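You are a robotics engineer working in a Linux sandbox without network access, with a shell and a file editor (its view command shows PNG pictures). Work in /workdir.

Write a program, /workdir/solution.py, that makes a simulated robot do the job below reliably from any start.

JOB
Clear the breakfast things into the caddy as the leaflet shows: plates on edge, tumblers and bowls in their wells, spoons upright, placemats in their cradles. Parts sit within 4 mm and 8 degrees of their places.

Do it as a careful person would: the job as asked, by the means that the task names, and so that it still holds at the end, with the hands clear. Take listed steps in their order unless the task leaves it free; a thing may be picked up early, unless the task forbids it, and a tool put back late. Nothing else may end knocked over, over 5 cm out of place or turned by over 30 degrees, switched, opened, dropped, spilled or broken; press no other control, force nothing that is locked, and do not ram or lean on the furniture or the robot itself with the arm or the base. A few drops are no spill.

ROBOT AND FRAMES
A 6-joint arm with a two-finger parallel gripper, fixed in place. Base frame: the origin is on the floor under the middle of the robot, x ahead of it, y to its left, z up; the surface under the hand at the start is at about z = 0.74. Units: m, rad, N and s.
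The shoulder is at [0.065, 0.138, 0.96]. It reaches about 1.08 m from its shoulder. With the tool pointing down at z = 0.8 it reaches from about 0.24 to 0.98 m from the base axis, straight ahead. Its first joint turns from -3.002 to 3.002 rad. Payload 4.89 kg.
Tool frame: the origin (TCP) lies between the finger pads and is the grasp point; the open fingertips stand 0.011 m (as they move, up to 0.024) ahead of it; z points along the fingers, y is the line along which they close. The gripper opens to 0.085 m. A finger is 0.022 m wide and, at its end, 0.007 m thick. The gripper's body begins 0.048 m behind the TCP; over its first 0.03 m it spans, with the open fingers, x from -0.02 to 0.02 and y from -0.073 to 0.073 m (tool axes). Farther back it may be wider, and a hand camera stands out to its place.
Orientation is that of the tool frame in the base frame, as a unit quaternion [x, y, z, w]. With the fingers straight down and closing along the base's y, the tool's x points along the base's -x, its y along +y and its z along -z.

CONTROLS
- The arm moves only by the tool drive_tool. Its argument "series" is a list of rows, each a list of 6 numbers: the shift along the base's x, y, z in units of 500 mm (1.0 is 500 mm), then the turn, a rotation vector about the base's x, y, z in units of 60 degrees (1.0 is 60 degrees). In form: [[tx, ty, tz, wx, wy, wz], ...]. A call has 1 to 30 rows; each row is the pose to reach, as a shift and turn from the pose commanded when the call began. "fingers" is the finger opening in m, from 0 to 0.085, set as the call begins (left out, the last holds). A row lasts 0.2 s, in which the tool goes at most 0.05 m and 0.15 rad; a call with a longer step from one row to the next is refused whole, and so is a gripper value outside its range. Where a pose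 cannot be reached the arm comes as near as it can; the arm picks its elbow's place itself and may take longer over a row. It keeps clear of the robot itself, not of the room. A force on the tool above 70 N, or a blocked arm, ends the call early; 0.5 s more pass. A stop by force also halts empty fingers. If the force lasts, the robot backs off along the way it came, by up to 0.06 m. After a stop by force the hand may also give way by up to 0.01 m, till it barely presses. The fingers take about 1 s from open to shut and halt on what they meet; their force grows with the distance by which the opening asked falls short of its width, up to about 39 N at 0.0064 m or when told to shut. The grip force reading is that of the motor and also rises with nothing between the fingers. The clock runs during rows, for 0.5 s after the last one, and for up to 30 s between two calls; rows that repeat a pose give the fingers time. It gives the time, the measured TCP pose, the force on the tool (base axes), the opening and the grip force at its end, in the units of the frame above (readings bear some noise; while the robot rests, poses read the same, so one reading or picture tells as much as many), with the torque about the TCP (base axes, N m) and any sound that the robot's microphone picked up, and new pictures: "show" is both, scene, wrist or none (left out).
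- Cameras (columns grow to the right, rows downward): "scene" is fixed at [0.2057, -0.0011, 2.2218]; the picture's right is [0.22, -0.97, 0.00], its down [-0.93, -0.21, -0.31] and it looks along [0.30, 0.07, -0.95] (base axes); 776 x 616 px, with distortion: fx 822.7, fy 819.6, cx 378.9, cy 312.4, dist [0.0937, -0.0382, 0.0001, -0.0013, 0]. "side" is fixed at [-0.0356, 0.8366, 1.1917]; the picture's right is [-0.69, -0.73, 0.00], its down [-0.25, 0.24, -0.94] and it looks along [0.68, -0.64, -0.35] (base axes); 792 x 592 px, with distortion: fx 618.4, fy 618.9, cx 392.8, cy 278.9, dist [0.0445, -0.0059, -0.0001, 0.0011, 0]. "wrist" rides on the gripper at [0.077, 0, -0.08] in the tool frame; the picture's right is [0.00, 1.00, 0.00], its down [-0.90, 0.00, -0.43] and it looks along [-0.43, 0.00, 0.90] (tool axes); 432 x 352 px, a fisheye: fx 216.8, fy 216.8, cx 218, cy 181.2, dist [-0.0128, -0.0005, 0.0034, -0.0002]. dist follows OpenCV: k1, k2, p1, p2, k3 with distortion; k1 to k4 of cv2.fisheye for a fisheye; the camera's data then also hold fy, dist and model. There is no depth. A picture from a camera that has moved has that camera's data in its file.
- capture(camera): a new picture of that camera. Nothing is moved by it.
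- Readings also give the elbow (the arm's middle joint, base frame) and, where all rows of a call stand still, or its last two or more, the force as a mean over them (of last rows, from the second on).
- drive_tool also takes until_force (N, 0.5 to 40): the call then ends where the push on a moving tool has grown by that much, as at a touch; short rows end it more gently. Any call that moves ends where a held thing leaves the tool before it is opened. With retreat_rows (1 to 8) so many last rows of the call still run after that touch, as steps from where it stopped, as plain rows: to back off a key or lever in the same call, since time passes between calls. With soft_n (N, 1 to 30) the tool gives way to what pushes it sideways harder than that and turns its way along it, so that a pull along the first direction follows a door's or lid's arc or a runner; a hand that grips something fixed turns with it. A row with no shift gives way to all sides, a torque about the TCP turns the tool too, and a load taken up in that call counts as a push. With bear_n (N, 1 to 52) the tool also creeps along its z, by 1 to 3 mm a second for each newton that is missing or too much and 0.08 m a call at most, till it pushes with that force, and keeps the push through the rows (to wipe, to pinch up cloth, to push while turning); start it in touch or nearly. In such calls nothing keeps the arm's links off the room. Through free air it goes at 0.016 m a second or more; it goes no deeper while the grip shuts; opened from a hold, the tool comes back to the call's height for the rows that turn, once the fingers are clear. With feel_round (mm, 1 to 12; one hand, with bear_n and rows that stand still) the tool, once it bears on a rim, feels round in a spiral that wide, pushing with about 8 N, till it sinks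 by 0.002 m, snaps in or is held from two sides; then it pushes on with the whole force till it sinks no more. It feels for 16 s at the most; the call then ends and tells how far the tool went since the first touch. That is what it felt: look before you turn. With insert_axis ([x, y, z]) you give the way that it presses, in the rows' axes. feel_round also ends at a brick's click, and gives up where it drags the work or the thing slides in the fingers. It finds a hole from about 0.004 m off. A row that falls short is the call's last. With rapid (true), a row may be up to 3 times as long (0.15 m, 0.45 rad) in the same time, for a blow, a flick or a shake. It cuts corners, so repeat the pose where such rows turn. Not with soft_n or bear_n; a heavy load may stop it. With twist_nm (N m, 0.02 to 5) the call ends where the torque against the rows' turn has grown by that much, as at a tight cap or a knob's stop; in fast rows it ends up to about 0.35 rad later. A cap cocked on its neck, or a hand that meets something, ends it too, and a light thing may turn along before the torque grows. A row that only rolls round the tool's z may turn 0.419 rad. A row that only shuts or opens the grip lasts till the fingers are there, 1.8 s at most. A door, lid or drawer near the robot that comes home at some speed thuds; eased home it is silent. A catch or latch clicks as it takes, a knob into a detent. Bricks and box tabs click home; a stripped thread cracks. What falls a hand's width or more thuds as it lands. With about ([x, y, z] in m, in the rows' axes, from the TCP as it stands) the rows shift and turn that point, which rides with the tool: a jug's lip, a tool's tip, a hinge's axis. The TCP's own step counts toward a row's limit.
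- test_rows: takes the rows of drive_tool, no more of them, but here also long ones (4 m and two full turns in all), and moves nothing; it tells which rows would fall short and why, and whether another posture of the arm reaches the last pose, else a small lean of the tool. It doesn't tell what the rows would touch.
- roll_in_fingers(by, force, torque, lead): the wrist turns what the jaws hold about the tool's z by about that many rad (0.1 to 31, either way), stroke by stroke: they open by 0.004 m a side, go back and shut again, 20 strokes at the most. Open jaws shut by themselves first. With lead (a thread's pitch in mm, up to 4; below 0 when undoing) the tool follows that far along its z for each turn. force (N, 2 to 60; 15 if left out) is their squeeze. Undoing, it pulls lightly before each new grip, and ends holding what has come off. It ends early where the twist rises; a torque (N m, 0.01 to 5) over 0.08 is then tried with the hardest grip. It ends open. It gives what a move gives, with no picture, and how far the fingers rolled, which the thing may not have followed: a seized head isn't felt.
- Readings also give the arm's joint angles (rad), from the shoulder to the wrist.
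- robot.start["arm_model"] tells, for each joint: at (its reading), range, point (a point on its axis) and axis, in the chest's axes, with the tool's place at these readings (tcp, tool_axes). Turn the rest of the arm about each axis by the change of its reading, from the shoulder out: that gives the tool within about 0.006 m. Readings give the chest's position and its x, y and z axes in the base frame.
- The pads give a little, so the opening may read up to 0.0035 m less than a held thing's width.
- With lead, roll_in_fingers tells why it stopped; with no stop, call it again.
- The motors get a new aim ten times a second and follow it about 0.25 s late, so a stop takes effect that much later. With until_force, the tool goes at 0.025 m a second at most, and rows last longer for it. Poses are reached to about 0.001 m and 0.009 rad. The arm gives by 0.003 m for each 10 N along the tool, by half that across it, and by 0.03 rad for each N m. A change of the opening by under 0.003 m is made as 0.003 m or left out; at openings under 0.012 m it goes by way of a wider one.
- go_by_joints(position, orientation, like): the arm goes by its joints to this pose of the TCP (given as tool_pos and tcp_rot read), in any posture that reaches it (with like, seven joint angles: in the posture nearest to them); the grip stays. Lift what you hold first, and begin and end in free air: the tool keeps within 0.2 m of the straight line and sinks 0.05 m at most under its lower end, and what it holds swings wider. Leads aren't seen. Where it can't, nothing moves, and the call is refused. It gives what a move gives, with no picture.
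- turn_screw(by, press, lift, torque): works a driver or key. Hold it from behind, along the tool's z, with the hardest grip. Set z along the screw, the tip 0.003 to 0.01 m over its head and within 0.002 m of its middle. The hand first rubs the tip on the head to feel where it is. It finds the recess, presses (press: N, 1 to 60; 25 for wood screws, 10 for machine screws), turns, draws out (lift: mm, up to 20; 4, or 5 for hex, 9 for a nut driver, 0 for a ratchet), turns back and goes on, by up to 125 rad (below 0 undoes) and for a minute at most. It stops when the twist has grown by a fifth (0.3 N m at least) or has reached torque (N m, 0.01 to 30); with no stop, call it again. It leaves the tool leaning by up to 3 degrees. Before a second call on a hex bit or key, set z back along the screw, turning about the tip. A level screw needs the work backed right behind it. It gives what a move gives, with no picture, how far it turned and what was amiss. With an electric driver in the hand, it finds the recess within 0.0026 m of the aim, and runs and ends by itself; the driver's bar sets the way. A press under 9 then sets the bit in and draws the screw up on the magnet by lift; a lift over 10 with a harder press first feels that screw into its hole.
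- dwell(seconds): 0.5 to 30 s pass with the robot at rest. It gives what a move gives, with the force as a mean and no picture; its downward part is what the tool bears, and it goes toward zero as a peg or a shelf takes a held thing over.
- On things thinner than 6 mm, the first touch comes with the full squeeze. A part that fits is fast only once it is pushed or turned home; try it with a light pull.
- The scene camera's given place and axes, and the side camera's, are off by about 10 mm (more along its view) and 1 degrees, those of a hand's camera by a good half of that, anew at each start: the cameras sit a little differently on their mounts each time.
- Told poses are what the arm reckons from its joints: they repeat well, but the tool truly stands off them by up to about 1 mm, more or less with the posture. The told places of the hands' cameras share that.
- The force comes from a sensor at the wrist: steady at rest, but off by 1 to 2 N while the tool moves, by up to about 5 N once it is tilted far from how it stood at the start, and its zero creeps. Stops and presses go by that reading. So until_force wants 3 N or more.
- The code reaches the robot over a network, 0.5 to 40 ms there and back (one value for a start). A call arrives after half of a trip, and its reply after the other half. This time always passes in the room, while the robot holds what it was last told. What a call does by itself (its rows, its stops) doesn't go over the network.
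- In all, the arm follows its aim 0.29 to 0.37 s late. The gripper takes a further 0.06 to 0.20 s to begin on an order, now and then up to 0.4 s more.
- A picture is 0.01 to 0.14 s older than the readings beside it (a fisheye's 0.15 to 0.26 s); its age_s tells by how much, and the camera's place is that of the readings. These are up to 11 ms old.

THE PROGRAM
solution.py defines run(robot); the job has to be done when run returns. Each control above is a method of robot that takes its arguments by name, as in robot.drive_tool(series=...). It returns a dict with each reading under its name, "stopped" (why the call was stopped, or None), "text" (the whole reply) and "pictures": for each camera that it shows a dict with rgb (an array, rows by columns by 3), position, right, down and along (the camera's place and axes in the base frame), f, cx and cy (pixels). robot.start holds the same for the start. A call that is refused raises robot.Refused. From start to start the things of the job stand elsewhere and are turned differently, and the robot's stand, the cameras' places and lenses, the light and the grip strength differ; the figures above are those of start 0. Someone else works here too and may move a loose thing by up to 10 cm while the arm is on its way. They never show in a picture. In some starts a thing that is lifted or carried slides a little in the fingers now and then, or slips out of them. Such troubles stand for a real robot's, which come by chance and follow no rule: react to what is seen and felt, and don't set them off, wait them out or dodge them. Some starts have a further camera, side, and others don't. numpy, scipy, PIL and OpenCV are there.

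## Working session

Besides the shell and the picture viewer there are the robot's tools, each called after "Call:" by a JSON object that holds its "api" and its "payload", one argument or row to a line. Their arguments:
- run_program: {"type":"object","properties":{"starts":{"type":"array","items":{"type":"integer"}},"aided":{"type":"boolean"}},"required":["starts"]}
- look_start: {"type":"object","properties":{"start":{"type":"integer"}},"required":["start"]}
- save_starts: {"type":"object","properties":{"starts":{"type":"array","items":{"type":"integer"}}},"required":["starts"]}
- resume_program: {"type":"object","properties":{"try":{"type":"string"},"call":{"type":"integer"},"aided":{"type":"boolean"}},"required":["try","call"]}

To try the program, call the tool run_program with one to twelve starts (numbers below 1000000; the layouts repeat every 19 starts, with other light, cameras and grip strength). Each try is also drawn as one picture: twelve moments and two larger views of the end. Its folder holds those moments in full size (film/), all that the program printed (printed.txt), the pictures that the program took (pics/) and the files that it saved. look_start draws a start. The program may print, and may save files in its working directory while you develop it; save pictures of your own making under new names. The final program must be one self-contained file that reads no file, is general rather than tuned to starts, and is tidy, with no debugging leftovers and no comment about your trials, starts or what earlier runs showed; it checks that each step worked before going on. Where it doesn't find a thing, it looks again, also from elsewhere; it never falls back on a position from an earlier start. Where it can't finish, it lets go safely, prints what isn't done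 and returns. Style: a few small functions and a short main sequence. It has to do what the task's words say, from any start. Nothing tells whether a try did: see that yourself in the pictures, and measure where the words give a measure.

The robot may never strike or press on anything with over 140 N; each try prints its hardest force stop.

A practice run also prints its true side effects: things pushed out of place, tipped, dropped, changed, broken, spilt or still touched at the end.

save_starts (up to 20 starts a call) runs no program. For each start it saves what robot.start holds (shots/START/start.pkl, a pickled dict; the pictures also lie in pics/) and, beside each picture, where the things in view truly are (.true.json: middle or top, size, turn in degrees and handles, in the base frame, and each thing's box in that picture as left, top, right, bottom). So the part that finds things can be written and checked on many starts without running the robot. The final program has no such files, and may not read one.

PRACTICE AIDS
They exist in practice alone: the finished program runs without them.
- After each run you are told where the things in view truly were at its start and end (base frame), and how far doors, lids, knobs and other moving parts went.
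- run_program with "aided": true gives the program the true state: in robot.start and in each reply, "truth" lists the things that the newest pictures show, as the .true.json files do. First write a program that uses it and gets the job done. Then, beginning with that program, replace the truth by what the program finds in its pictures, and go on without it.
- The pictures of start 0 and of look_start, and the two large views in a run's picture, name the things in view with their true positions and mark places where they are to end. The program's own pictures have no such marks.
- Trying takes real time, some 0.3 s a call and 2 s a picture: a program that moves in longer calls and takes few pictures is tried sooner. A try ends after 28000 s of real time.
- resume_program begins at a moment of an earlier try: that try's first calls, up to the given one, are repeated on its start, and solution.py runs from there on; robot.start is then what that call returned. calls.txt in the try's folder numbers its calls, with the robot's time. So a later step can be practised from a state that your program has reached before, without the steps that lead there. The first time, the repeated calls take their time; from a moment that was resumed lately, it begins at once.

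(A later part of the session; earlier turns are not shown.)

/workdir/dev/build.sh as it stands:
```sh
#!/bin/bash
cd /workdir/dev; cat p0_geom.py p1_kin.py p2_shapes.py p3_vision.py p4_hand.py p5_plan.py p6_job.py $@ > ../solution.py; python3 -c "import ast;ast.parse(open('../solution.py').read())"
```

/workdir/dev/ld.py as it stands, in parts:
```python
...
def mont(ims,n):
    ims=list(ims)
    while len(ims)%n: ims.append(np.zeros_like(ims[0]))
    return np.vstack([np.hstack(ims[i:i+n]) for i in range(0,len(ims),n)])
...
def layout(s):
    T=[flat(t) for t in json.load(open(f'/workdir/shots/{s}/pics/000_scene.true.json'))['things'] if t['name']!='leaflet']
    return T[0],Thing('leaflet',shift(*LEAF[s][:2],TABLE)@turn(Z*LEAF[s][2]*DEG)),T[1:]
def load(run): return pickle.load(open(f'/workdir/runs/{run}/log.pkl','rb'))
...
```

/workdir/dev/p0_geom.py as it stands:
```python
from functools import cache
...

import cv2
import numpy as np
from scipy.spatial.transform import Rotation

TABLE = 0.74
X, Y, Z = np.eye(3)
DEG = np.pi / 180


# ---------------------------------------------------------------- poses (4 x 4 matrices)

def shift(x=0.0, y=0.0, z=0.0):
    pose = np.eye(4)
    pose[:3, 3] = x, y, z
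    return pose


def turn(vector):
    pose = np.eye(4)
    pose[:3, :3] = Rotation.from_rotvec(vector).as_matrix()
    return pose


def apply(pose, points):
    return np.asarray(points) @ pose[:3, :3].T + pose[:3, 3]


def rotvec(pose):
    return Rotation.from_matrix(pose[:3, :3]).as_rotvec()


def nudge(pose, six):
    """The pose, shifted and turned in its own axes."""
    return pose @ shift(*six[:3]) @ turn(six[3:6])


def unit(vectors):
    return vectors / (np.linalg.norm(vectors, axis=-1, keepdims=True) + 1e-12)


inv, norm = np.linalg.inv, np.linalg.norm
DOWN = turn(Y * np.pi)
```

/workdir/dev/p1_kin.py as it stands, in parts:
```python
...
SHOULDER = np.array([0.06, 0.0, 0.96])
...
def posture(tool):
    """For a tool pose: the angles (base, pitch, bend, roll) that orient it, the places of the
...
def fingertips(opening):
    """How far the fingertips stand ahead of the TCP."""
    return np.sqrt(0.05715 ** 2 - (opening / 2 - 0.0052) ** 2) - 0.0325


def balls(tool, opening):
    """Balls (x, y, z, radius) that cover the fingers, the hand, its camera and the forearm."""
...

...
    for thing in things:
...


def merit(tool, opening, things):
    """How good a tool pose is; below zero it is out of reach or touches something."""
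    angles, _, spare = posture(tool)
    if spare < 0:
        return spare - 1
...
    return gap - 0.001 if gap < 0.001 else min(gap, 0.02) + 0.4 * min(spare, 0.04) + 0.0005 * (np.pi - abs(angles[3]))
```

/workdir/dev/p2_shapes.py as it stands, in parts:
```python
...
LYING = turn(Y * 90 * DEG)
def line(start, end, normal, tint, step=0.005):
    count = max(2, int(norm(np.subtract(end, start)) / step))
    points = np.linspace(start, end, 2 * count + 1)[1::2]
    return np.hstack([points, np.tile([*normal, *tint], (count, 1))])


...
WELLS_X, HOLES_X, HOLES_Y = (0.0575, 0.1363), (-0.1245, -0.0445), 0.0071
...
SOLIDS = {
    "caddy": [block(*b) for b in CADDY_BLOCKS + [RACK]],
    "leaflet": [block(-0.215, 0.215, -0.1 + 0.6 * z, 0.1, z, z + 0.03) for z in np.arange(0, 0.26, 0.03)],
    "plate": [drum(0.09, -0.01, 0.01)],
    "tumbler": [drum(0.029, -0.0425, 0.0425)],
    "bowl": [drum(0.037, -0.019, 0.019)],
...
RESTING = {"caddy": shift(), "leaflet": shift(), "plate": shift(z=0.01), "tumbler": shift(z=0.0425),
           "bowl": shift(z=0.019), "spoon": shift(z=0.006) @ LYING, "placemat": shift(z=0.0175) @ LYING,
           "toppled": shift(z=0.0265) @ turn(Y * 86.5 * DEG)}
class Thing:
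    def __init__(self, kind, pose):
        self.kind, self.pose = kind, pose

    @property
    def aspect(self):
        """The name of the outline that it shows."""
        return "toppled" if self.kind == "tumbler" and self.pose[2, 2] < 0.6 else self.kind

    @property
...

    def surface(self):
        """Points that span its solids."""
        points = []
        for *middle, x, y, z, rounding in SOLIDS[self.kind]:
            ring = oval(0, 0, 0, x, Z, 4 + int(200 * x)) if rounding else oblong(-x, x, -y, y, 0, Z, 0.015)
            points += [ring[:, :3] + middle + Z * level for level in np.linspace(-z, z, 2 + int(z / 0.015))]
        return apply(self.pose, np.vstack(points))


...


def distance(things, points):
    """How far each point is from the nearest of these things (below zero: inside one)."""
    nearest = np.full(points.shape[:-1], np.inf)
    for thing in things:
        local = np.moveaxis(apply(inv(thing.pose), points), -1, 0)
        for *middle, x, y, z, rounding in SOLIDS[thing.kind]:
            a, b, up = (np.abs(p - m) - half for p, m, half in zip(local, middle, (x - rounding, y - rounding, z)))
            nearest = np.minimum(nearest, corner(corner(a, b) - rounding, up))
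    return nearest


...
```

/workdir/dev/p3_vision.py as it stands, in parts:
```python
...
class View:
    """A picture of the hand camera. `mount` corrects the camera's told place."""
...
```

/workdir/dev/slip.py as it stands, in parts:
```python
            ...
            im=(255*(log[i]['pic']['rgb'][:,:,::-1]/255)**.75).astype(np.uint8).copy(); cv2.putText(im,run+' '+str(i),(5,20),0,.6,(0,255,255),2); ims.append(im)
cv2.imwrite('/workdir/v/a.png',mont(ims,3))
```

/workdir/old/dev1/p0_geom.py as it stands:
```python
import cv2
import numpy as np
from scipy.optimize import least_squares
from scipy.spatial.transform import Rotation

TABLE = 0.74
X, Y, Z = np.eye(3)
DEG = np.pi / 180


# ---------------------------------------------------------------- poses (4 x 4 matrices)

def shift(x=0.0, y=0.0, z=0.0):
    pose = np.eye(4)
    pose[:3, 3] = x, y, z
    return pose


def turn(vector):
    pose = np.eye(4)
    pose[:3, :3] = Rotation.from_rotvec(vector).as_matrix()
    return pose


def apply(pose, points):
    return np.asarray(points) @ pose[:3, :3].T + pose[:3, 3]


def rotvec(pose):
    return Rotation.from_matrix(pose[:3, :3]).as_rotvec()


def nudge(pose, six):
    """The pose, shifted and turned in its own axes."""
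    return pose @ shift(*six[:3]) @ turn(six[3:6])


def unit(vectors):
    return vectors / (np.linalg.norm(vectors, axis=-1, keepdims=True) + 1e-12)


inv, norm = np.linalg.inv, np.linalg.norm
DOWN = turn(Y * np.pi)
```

View /workdir/start0/pics/000_scene.png

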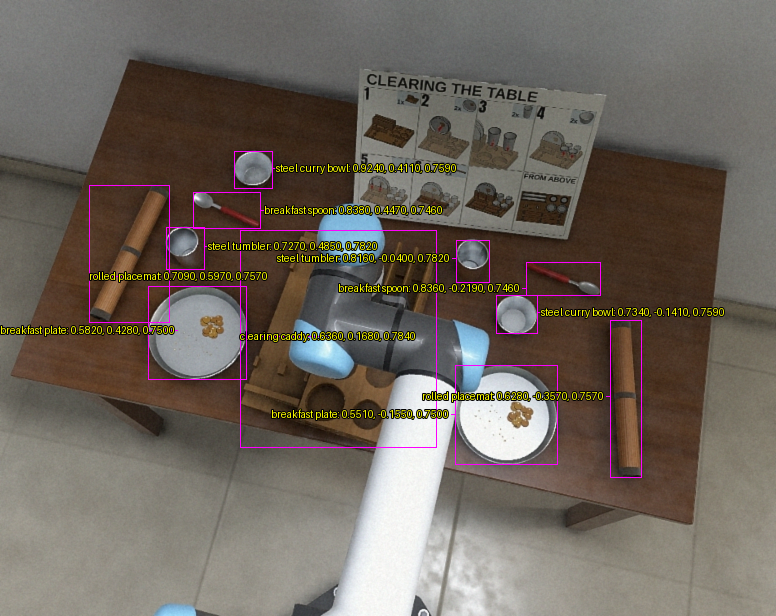

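```bash
cd /workdir/dev; sed -i '/least_squares/d' p0_geom.py; sed -i 's/^from functools import cache$/from functools import cache\nfrom itertools import product/' p0_geom.py
python3 - <<'E'
s=open('p1_kin.py').read()
i=s.index('def clearance(')
s=s[:i]+'''def clearance(covers, things):
    """The least gap from a set of balls (or from each of many sets) to the things and the table.
    The fingers' small balls may near the table."""
    middles, radii = covers[..., :3], covers[..., 3]
    gaps = np.where((radii > 0) & (radii < 0.018), np.inf, middles[..., 2] - TABLE)
    for thing in things:
        near = norm(middles - thing.pose[:3, 3], axis=-1) < SPAN[thing.kind] + radii + 0.03
        if near.any():
            gaps[near] = np.minimum(gaps[near], distance([thing], middles[near]))
    return (gaps - radii).min(-1)


def merit(tool, opening, things):
    """How good a tool pose is; below zero it is out of reach or touches something."""
    angles, _, spare = posture(tool)
    if spare < 0:
        return spare - 1
    gap = clearance(balls(tool, opening), things)
    return gap - 0.001 if gap < 0.001 else min(gap, 0.02) + 0.4 * min(spare, 0.04) + 0.0005 * (np.pi - abs(angles[3]))


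'''
open('p1_kin.py','w').write(s)
s=open('p2_shapes.py').read()
s=s.replace('''def distance(things, points):''','''SPAN = {kind: norm(Thing(kind, shift()).surface(), axis=1).max() for kind in SOLIDS}


def distance(things, points):''')
s=s.replace('''    def surface(self):''','''    @property
    def resting(self):
        """Whether it lies squarely on the table."""
        return np.abs((shift(z=TABLE) @ RESTING[self.aspect] - self.pose)[2] * (1, 1, 1, 20)).max() < 0.05 \\
            or np.abs((shift(z=TABLE) @ RESTING[self.aspect] - self.pose)[2, 2:] * (1, 20)).max() < 0.01

    def surface(self):''') if False else s.replace('''    def surface(self):''','''    @property
    def resting(self):
        """Whether it lies squarely on the table."""
        rest = shift(z=TABLE) @ RESTING[self.aspect]
        return abs(self.pose[2, 3] - rest[2, 3]) < 0.003 and abs(np.arccos(0.9999 * self.pose[2, 2]) - np.arccos(rest[2, 2])) < 0.04

    def surface(self):''')
open('p2_shapes.py','w').write(s)
E
cat > p4_hand.py <<'E'
# ---------------------------------------------------------------- moving

class Setback(Exception):
    """A step did not work."""


def backed(tool, by=0.07):
    return tool @ shift(z=-by)


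def between(start, end, shares, pivot=np.eye(4), delay=0.0):
    """Poses on the way from start to end. The pivot (tool axes) goes straight, the turn about the
    vertical goes the way round that the wrist allows, and the tilting waits for `delay` of the way."""
    swing = (posture(end)[0] - posture(start)[0])[[0, 3]].sum()
    tilt = rotvec(turn(-Z * swing) @ end @ inv(start))
    a, b = start @ pivot, end @ pivot
    facing = shift(*-a[:3, 3]) @ a @ inv(pivot)
    return [shift(*(a + t * (b - a))[:3, 3]) @ turn(Z * swing * t) @ turn(tilt * max(t - delay, 0) / (1 - delay)) @ facing
            for t in shares]


def within_reach(tool):
    """The pose, drawn in toward the shoulder if it lies a little too far out."""
    inward = unit((SHOULDER - tool[:3, 3]) * (1, 1, 0))
    nearer = (shift(*inward * d) @ tool for d in np.arange(0, 0.09, 0.01))
    return next((pose for pose in nearer if posture(pose)[2] > -0.002), tool)


def raised(path, start, end, cover, things):
    """The path, with each pose raised as far as it takes to pass the things. Gives the rises too."""
    covers, steps = np.array([cover(pose) for pose in path]), np.arange(len(path))
    at_start, at_end = (max(clearance(cover(pose), things), 0.002) for pose in (start, end))
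    wanted = np.minimum(np.minimum(at_start + 0.005 * steps, at_end + 0.005 * steps[::-1]), 0.02) - 0.001
    rises = np.full(len(path), 0.315)
    for step in 0.16 / 2 ** np.arange(6):
        rises -= step * (clearance(covers + np.multiply.outer(rises - step, [0, 0, 1, 0])[:, None], things) > wanted)
    rises[[0, -1]] = np.maximum(rises[[0, -1]], [(start - path[0])[2, 3], (end - path[-1])[2, 3]])
    rises = (rises - 0.02 * np.maximum(np.abs(steps[:, None] - steps) - 1, 0)).max(1)
    return [within_reach(shift(z=rise) @ pose) for rise, pose in zip(rises, path)], rises


def route(start, end, opening, things, load):
    """A way from start to above end that keeps the arm and its load clear of the things. The empty
    hand flies high. A load stays low, level and among the things, where a fall does it no harm."""
    pivot, cargo = (np.eye(4), np.zeros((0, 3))) if load is None else (load.pose, load.surface())
    shares, (a, b) = np.linspace(0, 1, 25), ((pose @ pivot)[:3, 3] for pose in (start, end))
    heights = a[2] + shares * (b - a)[2]
    sink = np.minimum(heights - TABLE - 0.13, 0) if load is None else heights - heights.min()
    bends = product((0, -0.05, 0.05, -0.11, 0.11, -0.18, 0.18), (0, -0.05, 0.05), (0.6, 0)) if load else [(0, 0, 0)]

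    def cover(tool):
        return np.vstack([balls(tool, opening), np.c_[apply(tool, cargo), np.full(len(cargo), -0.01)]])

    ways, area = [], footprint(things)
    for bow, wave, delay in bends:
        aside = np.outer(bow * np.sin(np.pi * shares) + wave * np.sin(2 * np.pi * shares), unit(np.cross(Z, b - a)))
        path = [within_reach(shift(*step) @ pose)
                for step, pose in zip(aside - np.outer(sink, Z), between(start, end, shares, pivot, delay))]
        path, rises = raised(path, start, end, cover, things)
        if min(posture(pose)[2] for pose in path) > -0.015:
            track = np.array([(pose @ pivot)[:3, 3] for pose in path])
            astray = np.array([max(0.03 - cv2.pointPolygonTest(area, (x, y), True), 0) for x, y, _ in track])
            ways.append((norm(np.diff(track, axis=0), axis=1) @ (0.02 + rises + astray)[1:], path))
    if not ways:
        raise Setback("no clear way for the arm")
    return min(ways, key=lambda way: way[0])[1]


def footprint(things):
    """The part of the table that the things show to be there."""
    points = [thing.surface()[:, :2] for thing in things] or [np.zeros((1, 2))]
    return cv2.convexHull(np.vstack(points).astype(np.float32))


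class Hand:
    def __init__(self, robot):
        self.robot, self.mount = robot, np.zeros(6)
        self.note(robot.start)

    def note(self, reply):
        self.pose = shift(*reply["tool_pos"]) @ turn(Rotation.from_quat(reply["tcp_rot"]).as_rotvec())
        self.opening, self.stopped = reply["width"], reply["stopped"]

    def drive(self, poses, **options):
        rows = [[*(pose - self.pose)[:3, 3] / 0.5, *rotvec(pose @ inv(self.pose)) / (60 * DEG)] for pose in poses]
        try:
            self.note(self.robot.drive_tool(series=rows, **options))
        except self.robot.Refused as refusal:
            raise Setback(str(refusal)) from refusal

    def follow(self, path, pace, **options):
        """Goes through the poses, at most `pace` metres a row, until something stops it."""
        path = [self.pose] + path
        turns = [rotvec(b @ inv(a)) for a, b in zip(path, path[1:])]
        lengths = [max(norm((b - a)[:3, 3]), 0.3 * norm(w)) + 1e-9 for a, b, w in zip(path, path[1:], turns)]
        marks = np.r_[0, np.cumsum(lengths)]
        count = int(marks[-1] / pace) + 1
        poses = []
        for where in np.interp(np.arange(1, count + 1) / count, marks / marks[-1], np.arange(len(path))):
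            i = min(int(where), len(turns) - 1)
            poses.append(turn(turns[i] * (where - i)) @ path[i])
            poses[-1][:3, 3] = (path[i] + (where - i) * (path[i + 1] - path[i]))[:3, 3]
        for first in range(0, count, 29):
            stretch = poses[first:first + 29]
            self.drive(stretch + stretch[-1:], **options)
            if self.stopped:
                break

    def move(self, *path, pace=0.01):
        self.follow(list(path), pace)
        if self.stopped:
            raise Setback(self.stopped)

    def feel(self, goal, force=5.0, pace=0.004):
        """Creeps toward the goal until something pushes back. Returns how far short it ended."""
        self.follow([goal], pace, until_force=force)
        return norm((self.pose - goal)[:3, 3])

    def travel(self, goal, things, load=None):
        """Goes round and over the things to the goal, feeling its way for the last of the descent."""
        path = route(self.pose, goal, self.opening, things, load)
        self.move(*path, pace=0.02 if load else 0.035)
        if norm((path[-1] - goal)[:3, 3]) > 0.001 and self.feel(goal, 8) > 0.005:
            raise Setback("something is in the way")

    def fingers(self, opening):
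        self.drive([self.pose] * 4, fingers=opening)

    def look(self):
        return View(self.robot.capture(camera="wrist")["pictures"]["wrist"], self.opening, self.mount)

    def tour(self, poses, things):
        """Takes a picture from each of the poses that it can get to."""
        self.fingers(0.085)
        views = []
        for pose in map(within_reach, poses):
            if merit(pose, 0.085, things) > 0:
                self.travel(pose, things)
                views.append(self.look())
        return views


E
cat > p5_plan.py <<'E'
# ---------------------------------------------------------------- places and grips

ORDER = ("plate", "tumbler", "bowl", "spoon", "placemat")
FLOOR = 0.0118
PLACES = {  # in the caddy's axes, in the order of filling
    "plate": [shift(-0.085, y, FLOOR + 0.09) @ turn(X * 90 * DEG) for y in (0.1062, 0.0743)],
    "tumbler": [shift(x, 0.094, FLOOR + 0.0425) for x in WELLS_X],
    "bowl": [shift(x, 0.016, FLOOR + 0.019) for x in WELLS_X],
    "spoon": [shift(x, HOLES_Y, FLOOR + 0.0725) for x in HOLES_X],
    "placemat": [shift(0, y, FLOOR + 0.0175) @ LYING for y in (-0.0538, -0.1057)],
}
PLATE_LEAN = shift(z=-0.0027) @ turn(-X * 3 * DEG)  # how a plate settles against the back of its slot
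HOVER = {"plate": 0.09, "tumbler": 0.036, "bowl": 0.036, "spoon": 0.052, "placemat": 0.04}
WIDTH = {"plate": 0.003, "tumbler": 0.057, "bowl": 0.073, "spoon": 0.012, "placemat": 0.035}
WIDE = {"plate": 0.016, "tumbler": 0.078, "bowl": 0.085, "spoon": 0.022, "placemat": 0.055}
NARROW = {"plate": 0.014, "tumbler": 0.068, "bowl": 0.083, "spoon": 0.02, "placemat": 0.043}


def spins(axis, degrees):
    return [turn(axis * d * DEG) for d in degrees]


FLIPS, ROUND = spins(Z, (0, 180)), spins(Z, range(0, 360, 15))
TAKE_SPINS = {"plate": ROUND, "tumbler": ROUND, "bowl": ROUND, "spoon": [shift()], "placemat": spins(X, (0, 180))}
PUT_SPINS = {**TAKE_SPINS, "plate": [shift()], "spoon": ROUND}


def slanted(lean, roll=0):
    return DOWN @ turn(X * roll * DEG) @ turn(Y * lean * DEG)


def grips(kind):
    """The tool poses, in a thing's own axes, in which it may be stowed, each with its drawback."""
    tip = fingertips(WIDTH[kind])
    if kind == "plate":  # pinched by its flared wall
        wall = shift(0, 0.0888, 0.01) @ turn(-X * 22 * DEG) @ DOWN @ shift(z=0.014 - tip)
        return [(wall @ flip, 0) for flip in FLIPS]
    if kind == "tumbler":
        return [(shift(z=0.0325) @ slanted(-lean), lean) for lean in (0, 15, 30)]
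    if kind == "bowl":
        return [(shift(z=0.019 - 0.0002 * lean) @ slanted(-lean) @ shift(z=0.015 - tip - 0.0004 * lean), lean)
                for lean in (0, 12, 24)]
    if kind == "spoon":  # slanted, so that the handle stands out toward the camera
        return [(inv(LYING) @ shift(-0.004, 0, -0.005) @ slanted(40) @ shift(0.011, 0, -tip), 0)]
    return [(inv(LYING) @ shift(0.02) @ slanted(-lean) @ shift(z=0.011 - tip), lean) for lean in (0, 15, 30)]


def fetching_grips(kind):
    """Grips in which a thing that lies awkwardly can be fetched, to be laid ready on the table."""
    if kind == "tumbler":
        return grips(kind) + [(shift(z=0.024) @ slanted(lean), 60) for lean in (-60, -45, 45, 60)]
    if kind != "spoon":
        return [(grip @ flip, drawback) for grip, drawback in grips(kind) for flip in FLIPS]
    holds, tips = [], [(x, y, fingertips(0.02)) for x in (-0.011, 0.011) for y in (-0.017, 0.017)]
    for lean, roll, flip in product((0, -20, 20, -40, 40), (0, -10, 10), FLIPS):
        tool = shift(-0.02) @ slanted(lean, roll) @ flip
        tool = backed(tool, (-0.0055 - apply(tool, tips)[:, 2].min()) / -tool[2, 2])
        holds.append((inv(LYING) @ tool, abs(lean) / 2 + 4 * abs(roll)))
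    return holds


def approaches(kind, fetching):
    """How the hand may be turned about a thing that it takes: the turn, the opening, the drawback."""
    ways = [(spin, opening[kind], drawback) for spin in TAKE_SPINS[kind] for opening, drawback in ((WIDE, 0), (NARROW, 50))]
    if kind == "spoon" and fetching:  # closing fingers swing it into line
        ways += [(shift(z=-0.02) @ turn(X * skew * DEG) @ shift(z=0.02), 0.02 + 0.0005 * abs(skew), abs(skew))
                 for skew in (-50, -25, 25, 50)]
    return ways


def access(tool, opening, things):
    """How good a tool pose is, together with the straight approach to it."""
    return min(merit(backed(tool, by), opening, things) for by in (0, 0.035, 0.07))


def choose(thing, goals, others, fetching=False):
    """The best way to take the thing and set it down: the hand's turn about it, the opening, the
    grip and one of the goals. None if there is no way."""
    kind, options = thing.kind, []
    for grip, drawback in fetching_grips(kind) if fetching else grips(kind):
        takes = [(access(thing.pose @ spin @ grip, opening, others), cost, spin, opening)
                 for spin, opening, cost in approaches(kind, fetching)]
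        takes = [take for take in takes if take[0] > 0]
        for goal in goals if takes else []:
            put = min(merit(shift(z=up) @ backed(goal @ grip, by), NARROW[kind], others)
                      for up, by in ((0.005, 0), (0, 0.03), (HOVER[kind], 0)))
            for take, cost, spin, opening in takes if put > 0 else []:
                bother = 0.0002 * (drawback + cost) + 0.003 * norm(rotvec(goal @ inv(thing.pose @ spin)))
                options.append((put + take - bother, spin, opening, grip, goal))
    return max(options, key=lambda option: option[0])[1:] if options else None


def free_spots(thing, area, now, later):
    """Nearby poses on the table that are free now, and from which the thing can be stowed later."""
    kind, spots = thing.kind, []
    middles = [middle for middle in product(np.arange(0.3, 1, 0.03), np.arange(-0.6, 0.7, 0.03))
               if cv2.pointPolygonTest(area, middle, True) > 0.06]
    for middle in sorted(middles, key=lambda middle: norm(middle - thing.pose[:2, 3])):
        poses = (shift(*middle, TABLE) @ spin @ RESTING[kind] for spin in ROUND)
        spots += [pose for pose in poses if distance(now, Thing(kind, pose).surface()).min() > 0.015
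                  and access(pose @ grips(kind)[0][0], WIDE[kind], later) > 0.028]
        if len(spots) > 30:
            break
    return spots


E
cat > t2.py <<'E'
import os; os.environ['PARTS']='p0_geom p1_kin p2_shapes p3_vision p4_hand p5_plan'
exec(open('/workdir/dev/ld.py').read())
import sys
for s in map(int,sys.argv[1:]):
    caddy,leaf,things=layout(s); o=f'{s}: '; area=footprint(things+[caddy,leaf]); T0=time.time(); tr=0
    for kind in ORDER:
        todo=[t for t in things if t.kind==kind]
        for place in PLACES[kind]:
            P=caddy.pose@place; t=min(todo,key=lambda t:norm((t.pose-P)[:3,3])); todo.remove(t)
            others=[caddy,leaf]+[u for u in things if u is not t]
            goals=[P@q for q in PUT_SPINS[kind]]
            plan=choose(t,goals,others); o+=' '+kind[:4]
            if plan is None:
                plan=choose(t,free_spots(t,area,others,others),others,True)
                if plan is None: o+='[NOFETCH]'; t.pose=P; continue
                o+='[fetch op %.3f]'%plan[1]; t.pose=plan[3]; plan=choose(t,goals,others)
            spin,op,grip,goal=plan
            a=shift(z=.01)@t.pose@spin@grip; b=shift(z=HOVER[kind])@goal@grip; ld=Thing(kind,inv(grip)); t0=time.time()
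            try:
                path=route(a,b,WIDTH[kind],others,ld); tk=np.array([(p@ld.pose)[:3,3] for p in path])
                lo=np.array([apply(p,ld.surface())[:,2].min()-TABLE for p in path]); L=norm(np.diff(tk,axis=0),axis=1)
                o+='(L%d h%d/%d e%d)'%(L.sum()*100,(L@lo[1:])/L.sum()*1000,lo.max()*1000,(path[-1]-b)[2,3]*1000)
            except Setback as e: o+='[NOROUTE]'
            tr+=time.time()-t0
            t.pose=P@PLATE_LEAN if kind=='plate' else P
    print(o,'%.0fs/%.0fs'%(tr,time.time()-T0),flush=True)
E
export OMP_NUM_THREADS=1; (timeout 500 python3 t2.py 0 3 4 > /tmp/a.txt 2>&1 &  timeout 500 python3 t2.py 9 11 13 > /tmp/b.txt 2>&1; wait); cat /tmp/a.txt /tmp/b.txt
```

```text
0:  plat(L34 h75/116 e0) plat(L42 h43/102 e0) tumb(L54 h29/50 e0) tumb(L47 h28/47 e0) bowl(L46 h60/109 e62) bowl(L52 h31/60 e12) spoo[fetch op 0.022](L35 h41/65 e0) spoo(L58 h73/129 e39) plac(L39 h23/51 e0) plac(L75 h127/204 e78) 12s/17s
3:  plat(L38 h79/104 e0) plat(L48 h66/102 e0) tumb(L41 h35/47 e0) tumb(L36 h24/47 e0) bowl(L25 h46/60 e0) bowl(L51 h51/60 e12) spoo[NOFETCH] spoo[fetch op 0.033](L58 h39/70 e0) plac(L59 h51/124 e73) plac(L66 h59/109 e3) 12s/18s
4:  plat(L36 h83/102 e0) plat(L56 h61/102 e0) tumb(L42 h29/47 e0) tumb(L84 h29/47 e0) bowl(L26 h38/47 e0) bowl(L37 h94/110 e62) spoo[NOFETCH] spoo(L61 h31/65 e0) plac(L49 h53/129 e78) plac(L52 h41/59 e0) 12s/16s
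9:  plat(L33 h63/102 e0) plat(L52 h68/104 e0) tumb(L54 h35/47 e0) tumb(L80 h51/104 e57) bowl(L27 h37/47 e0) bowl(L58 h42/60 e12) spoo(L47 h33/69 e0) spoo[fetch op 0.022](L48 h38/65 e0) plac(L53 h53/119 e68) plac(L55 h37/59 e0) 12s/19s
11:  plat(L30 h83/102 e0) plat(L46 h80/126 e0) tumb(L33 h32/47 e0) tumb(L64 h41/55 e7) bowl(L51 h22/47 e0) bowl(L44 h26/47 e0) spoo[fetch op 0.033](L31 h38/65 e0) spoo(L43 h33/65 e0) plac(L48 h30/51 e0) plac(L60 h18/51 e0) 13s/19s
13:  plat(L37 h79/102 e0) plat(L50 h65/102 e0) tumb(L42 h29/47 e0) tumb(L60 h41/60 e12) bowl(L27 h37/47 e0) bowl(L43 h91/110 e37) spoo[fetch op 0.045](L40 h32/65 e0) spoo[fetch op 0.022](L56 h45/65 e0) plac(L59 h38/99 e48) plac(L56 h37/59 e0) 13s/19s
```

```bash
cd /workdir/dev; cat > t4.py <<'E'
import os; os.environ['PARTS']='p0_geom p1_kin p2_shapes p3_vision p4_hand p5_plan'
exec(open('/workdir/dev/ld.py').read())
import sys
ims=[]
def px(p): return np.c_[(0.85-p[...,1])*300,(1.2-p[...,0])*300].astype(np.int32)
for s in map(int,sys.argv[2:]):
    caddy,leaf,things=layout(s); area=footprint(things+[caddy,leaf])
    for kind in ORDER:
        todo=[t for t in things if t.kind==kind]
        for place in PLACES[kind]:
            P=caddy.pose@place; t=min(todo,key=lambda t:norm((t.pose-P)[:3,3])); todo.remove(t)
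            others=[caddy,leaf]+[u for u in things if u is not t]
            if kind in sys.argv[1].split(','):
                plan=choose(t,[P@q for q in PUT_SPINS[kind]],others)
                if plan:
                    spin,op,grip,goal=plan
                    a=shift(z=.01)@t.pose@spin@grip; b=shift(z=HOVER[kind])@goal@grip; ld=Thing(kind,inv(grip))
                    path=route(a,b,WIDTH[kind],others,ld); im=np.full((300,480,3),255,np.uint8)
                    for o in others:
                        for u in px(o.surface()): cv2.circle(im,tuple(map(int,u)),1,(150,150,150),-1)
                    for p in path[::2]:
                        S=apply(p,ld.surface()); h=S[:,2].min()-TABLE
                        cv2.polylines(im,[cv2.convexHull(px(S))],True,(int(255*(1-min(h/.15,1))),0,int(255*min(h/.15,1))),1)
                        w=px(np.array([p[:3,3],backed(p,.2)[:3,3]])); cv2.line(im,tuple(map(int,w[0])),tuple(map(int,w[1])),(0,160,0),1)
                    cv2.putText(im,f'{s} {kind} '+' '.join('%d'%(100*(apply(p,ld.surface())[:,2].min()-TABLE)) for p in path[::2]),(3,15),0,.45,(0,0,0),1); ims.append(im)
            t.pose=P@PLATE_LEAN if kind=='plate' else P
cv2.imwrite('/workdir/v/a.png',mont(ims,3))
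E
OMP_NUM_THREADS=1 python3 t4.py plate,bowl,placemat 0 4
```

```text
(no output)
```

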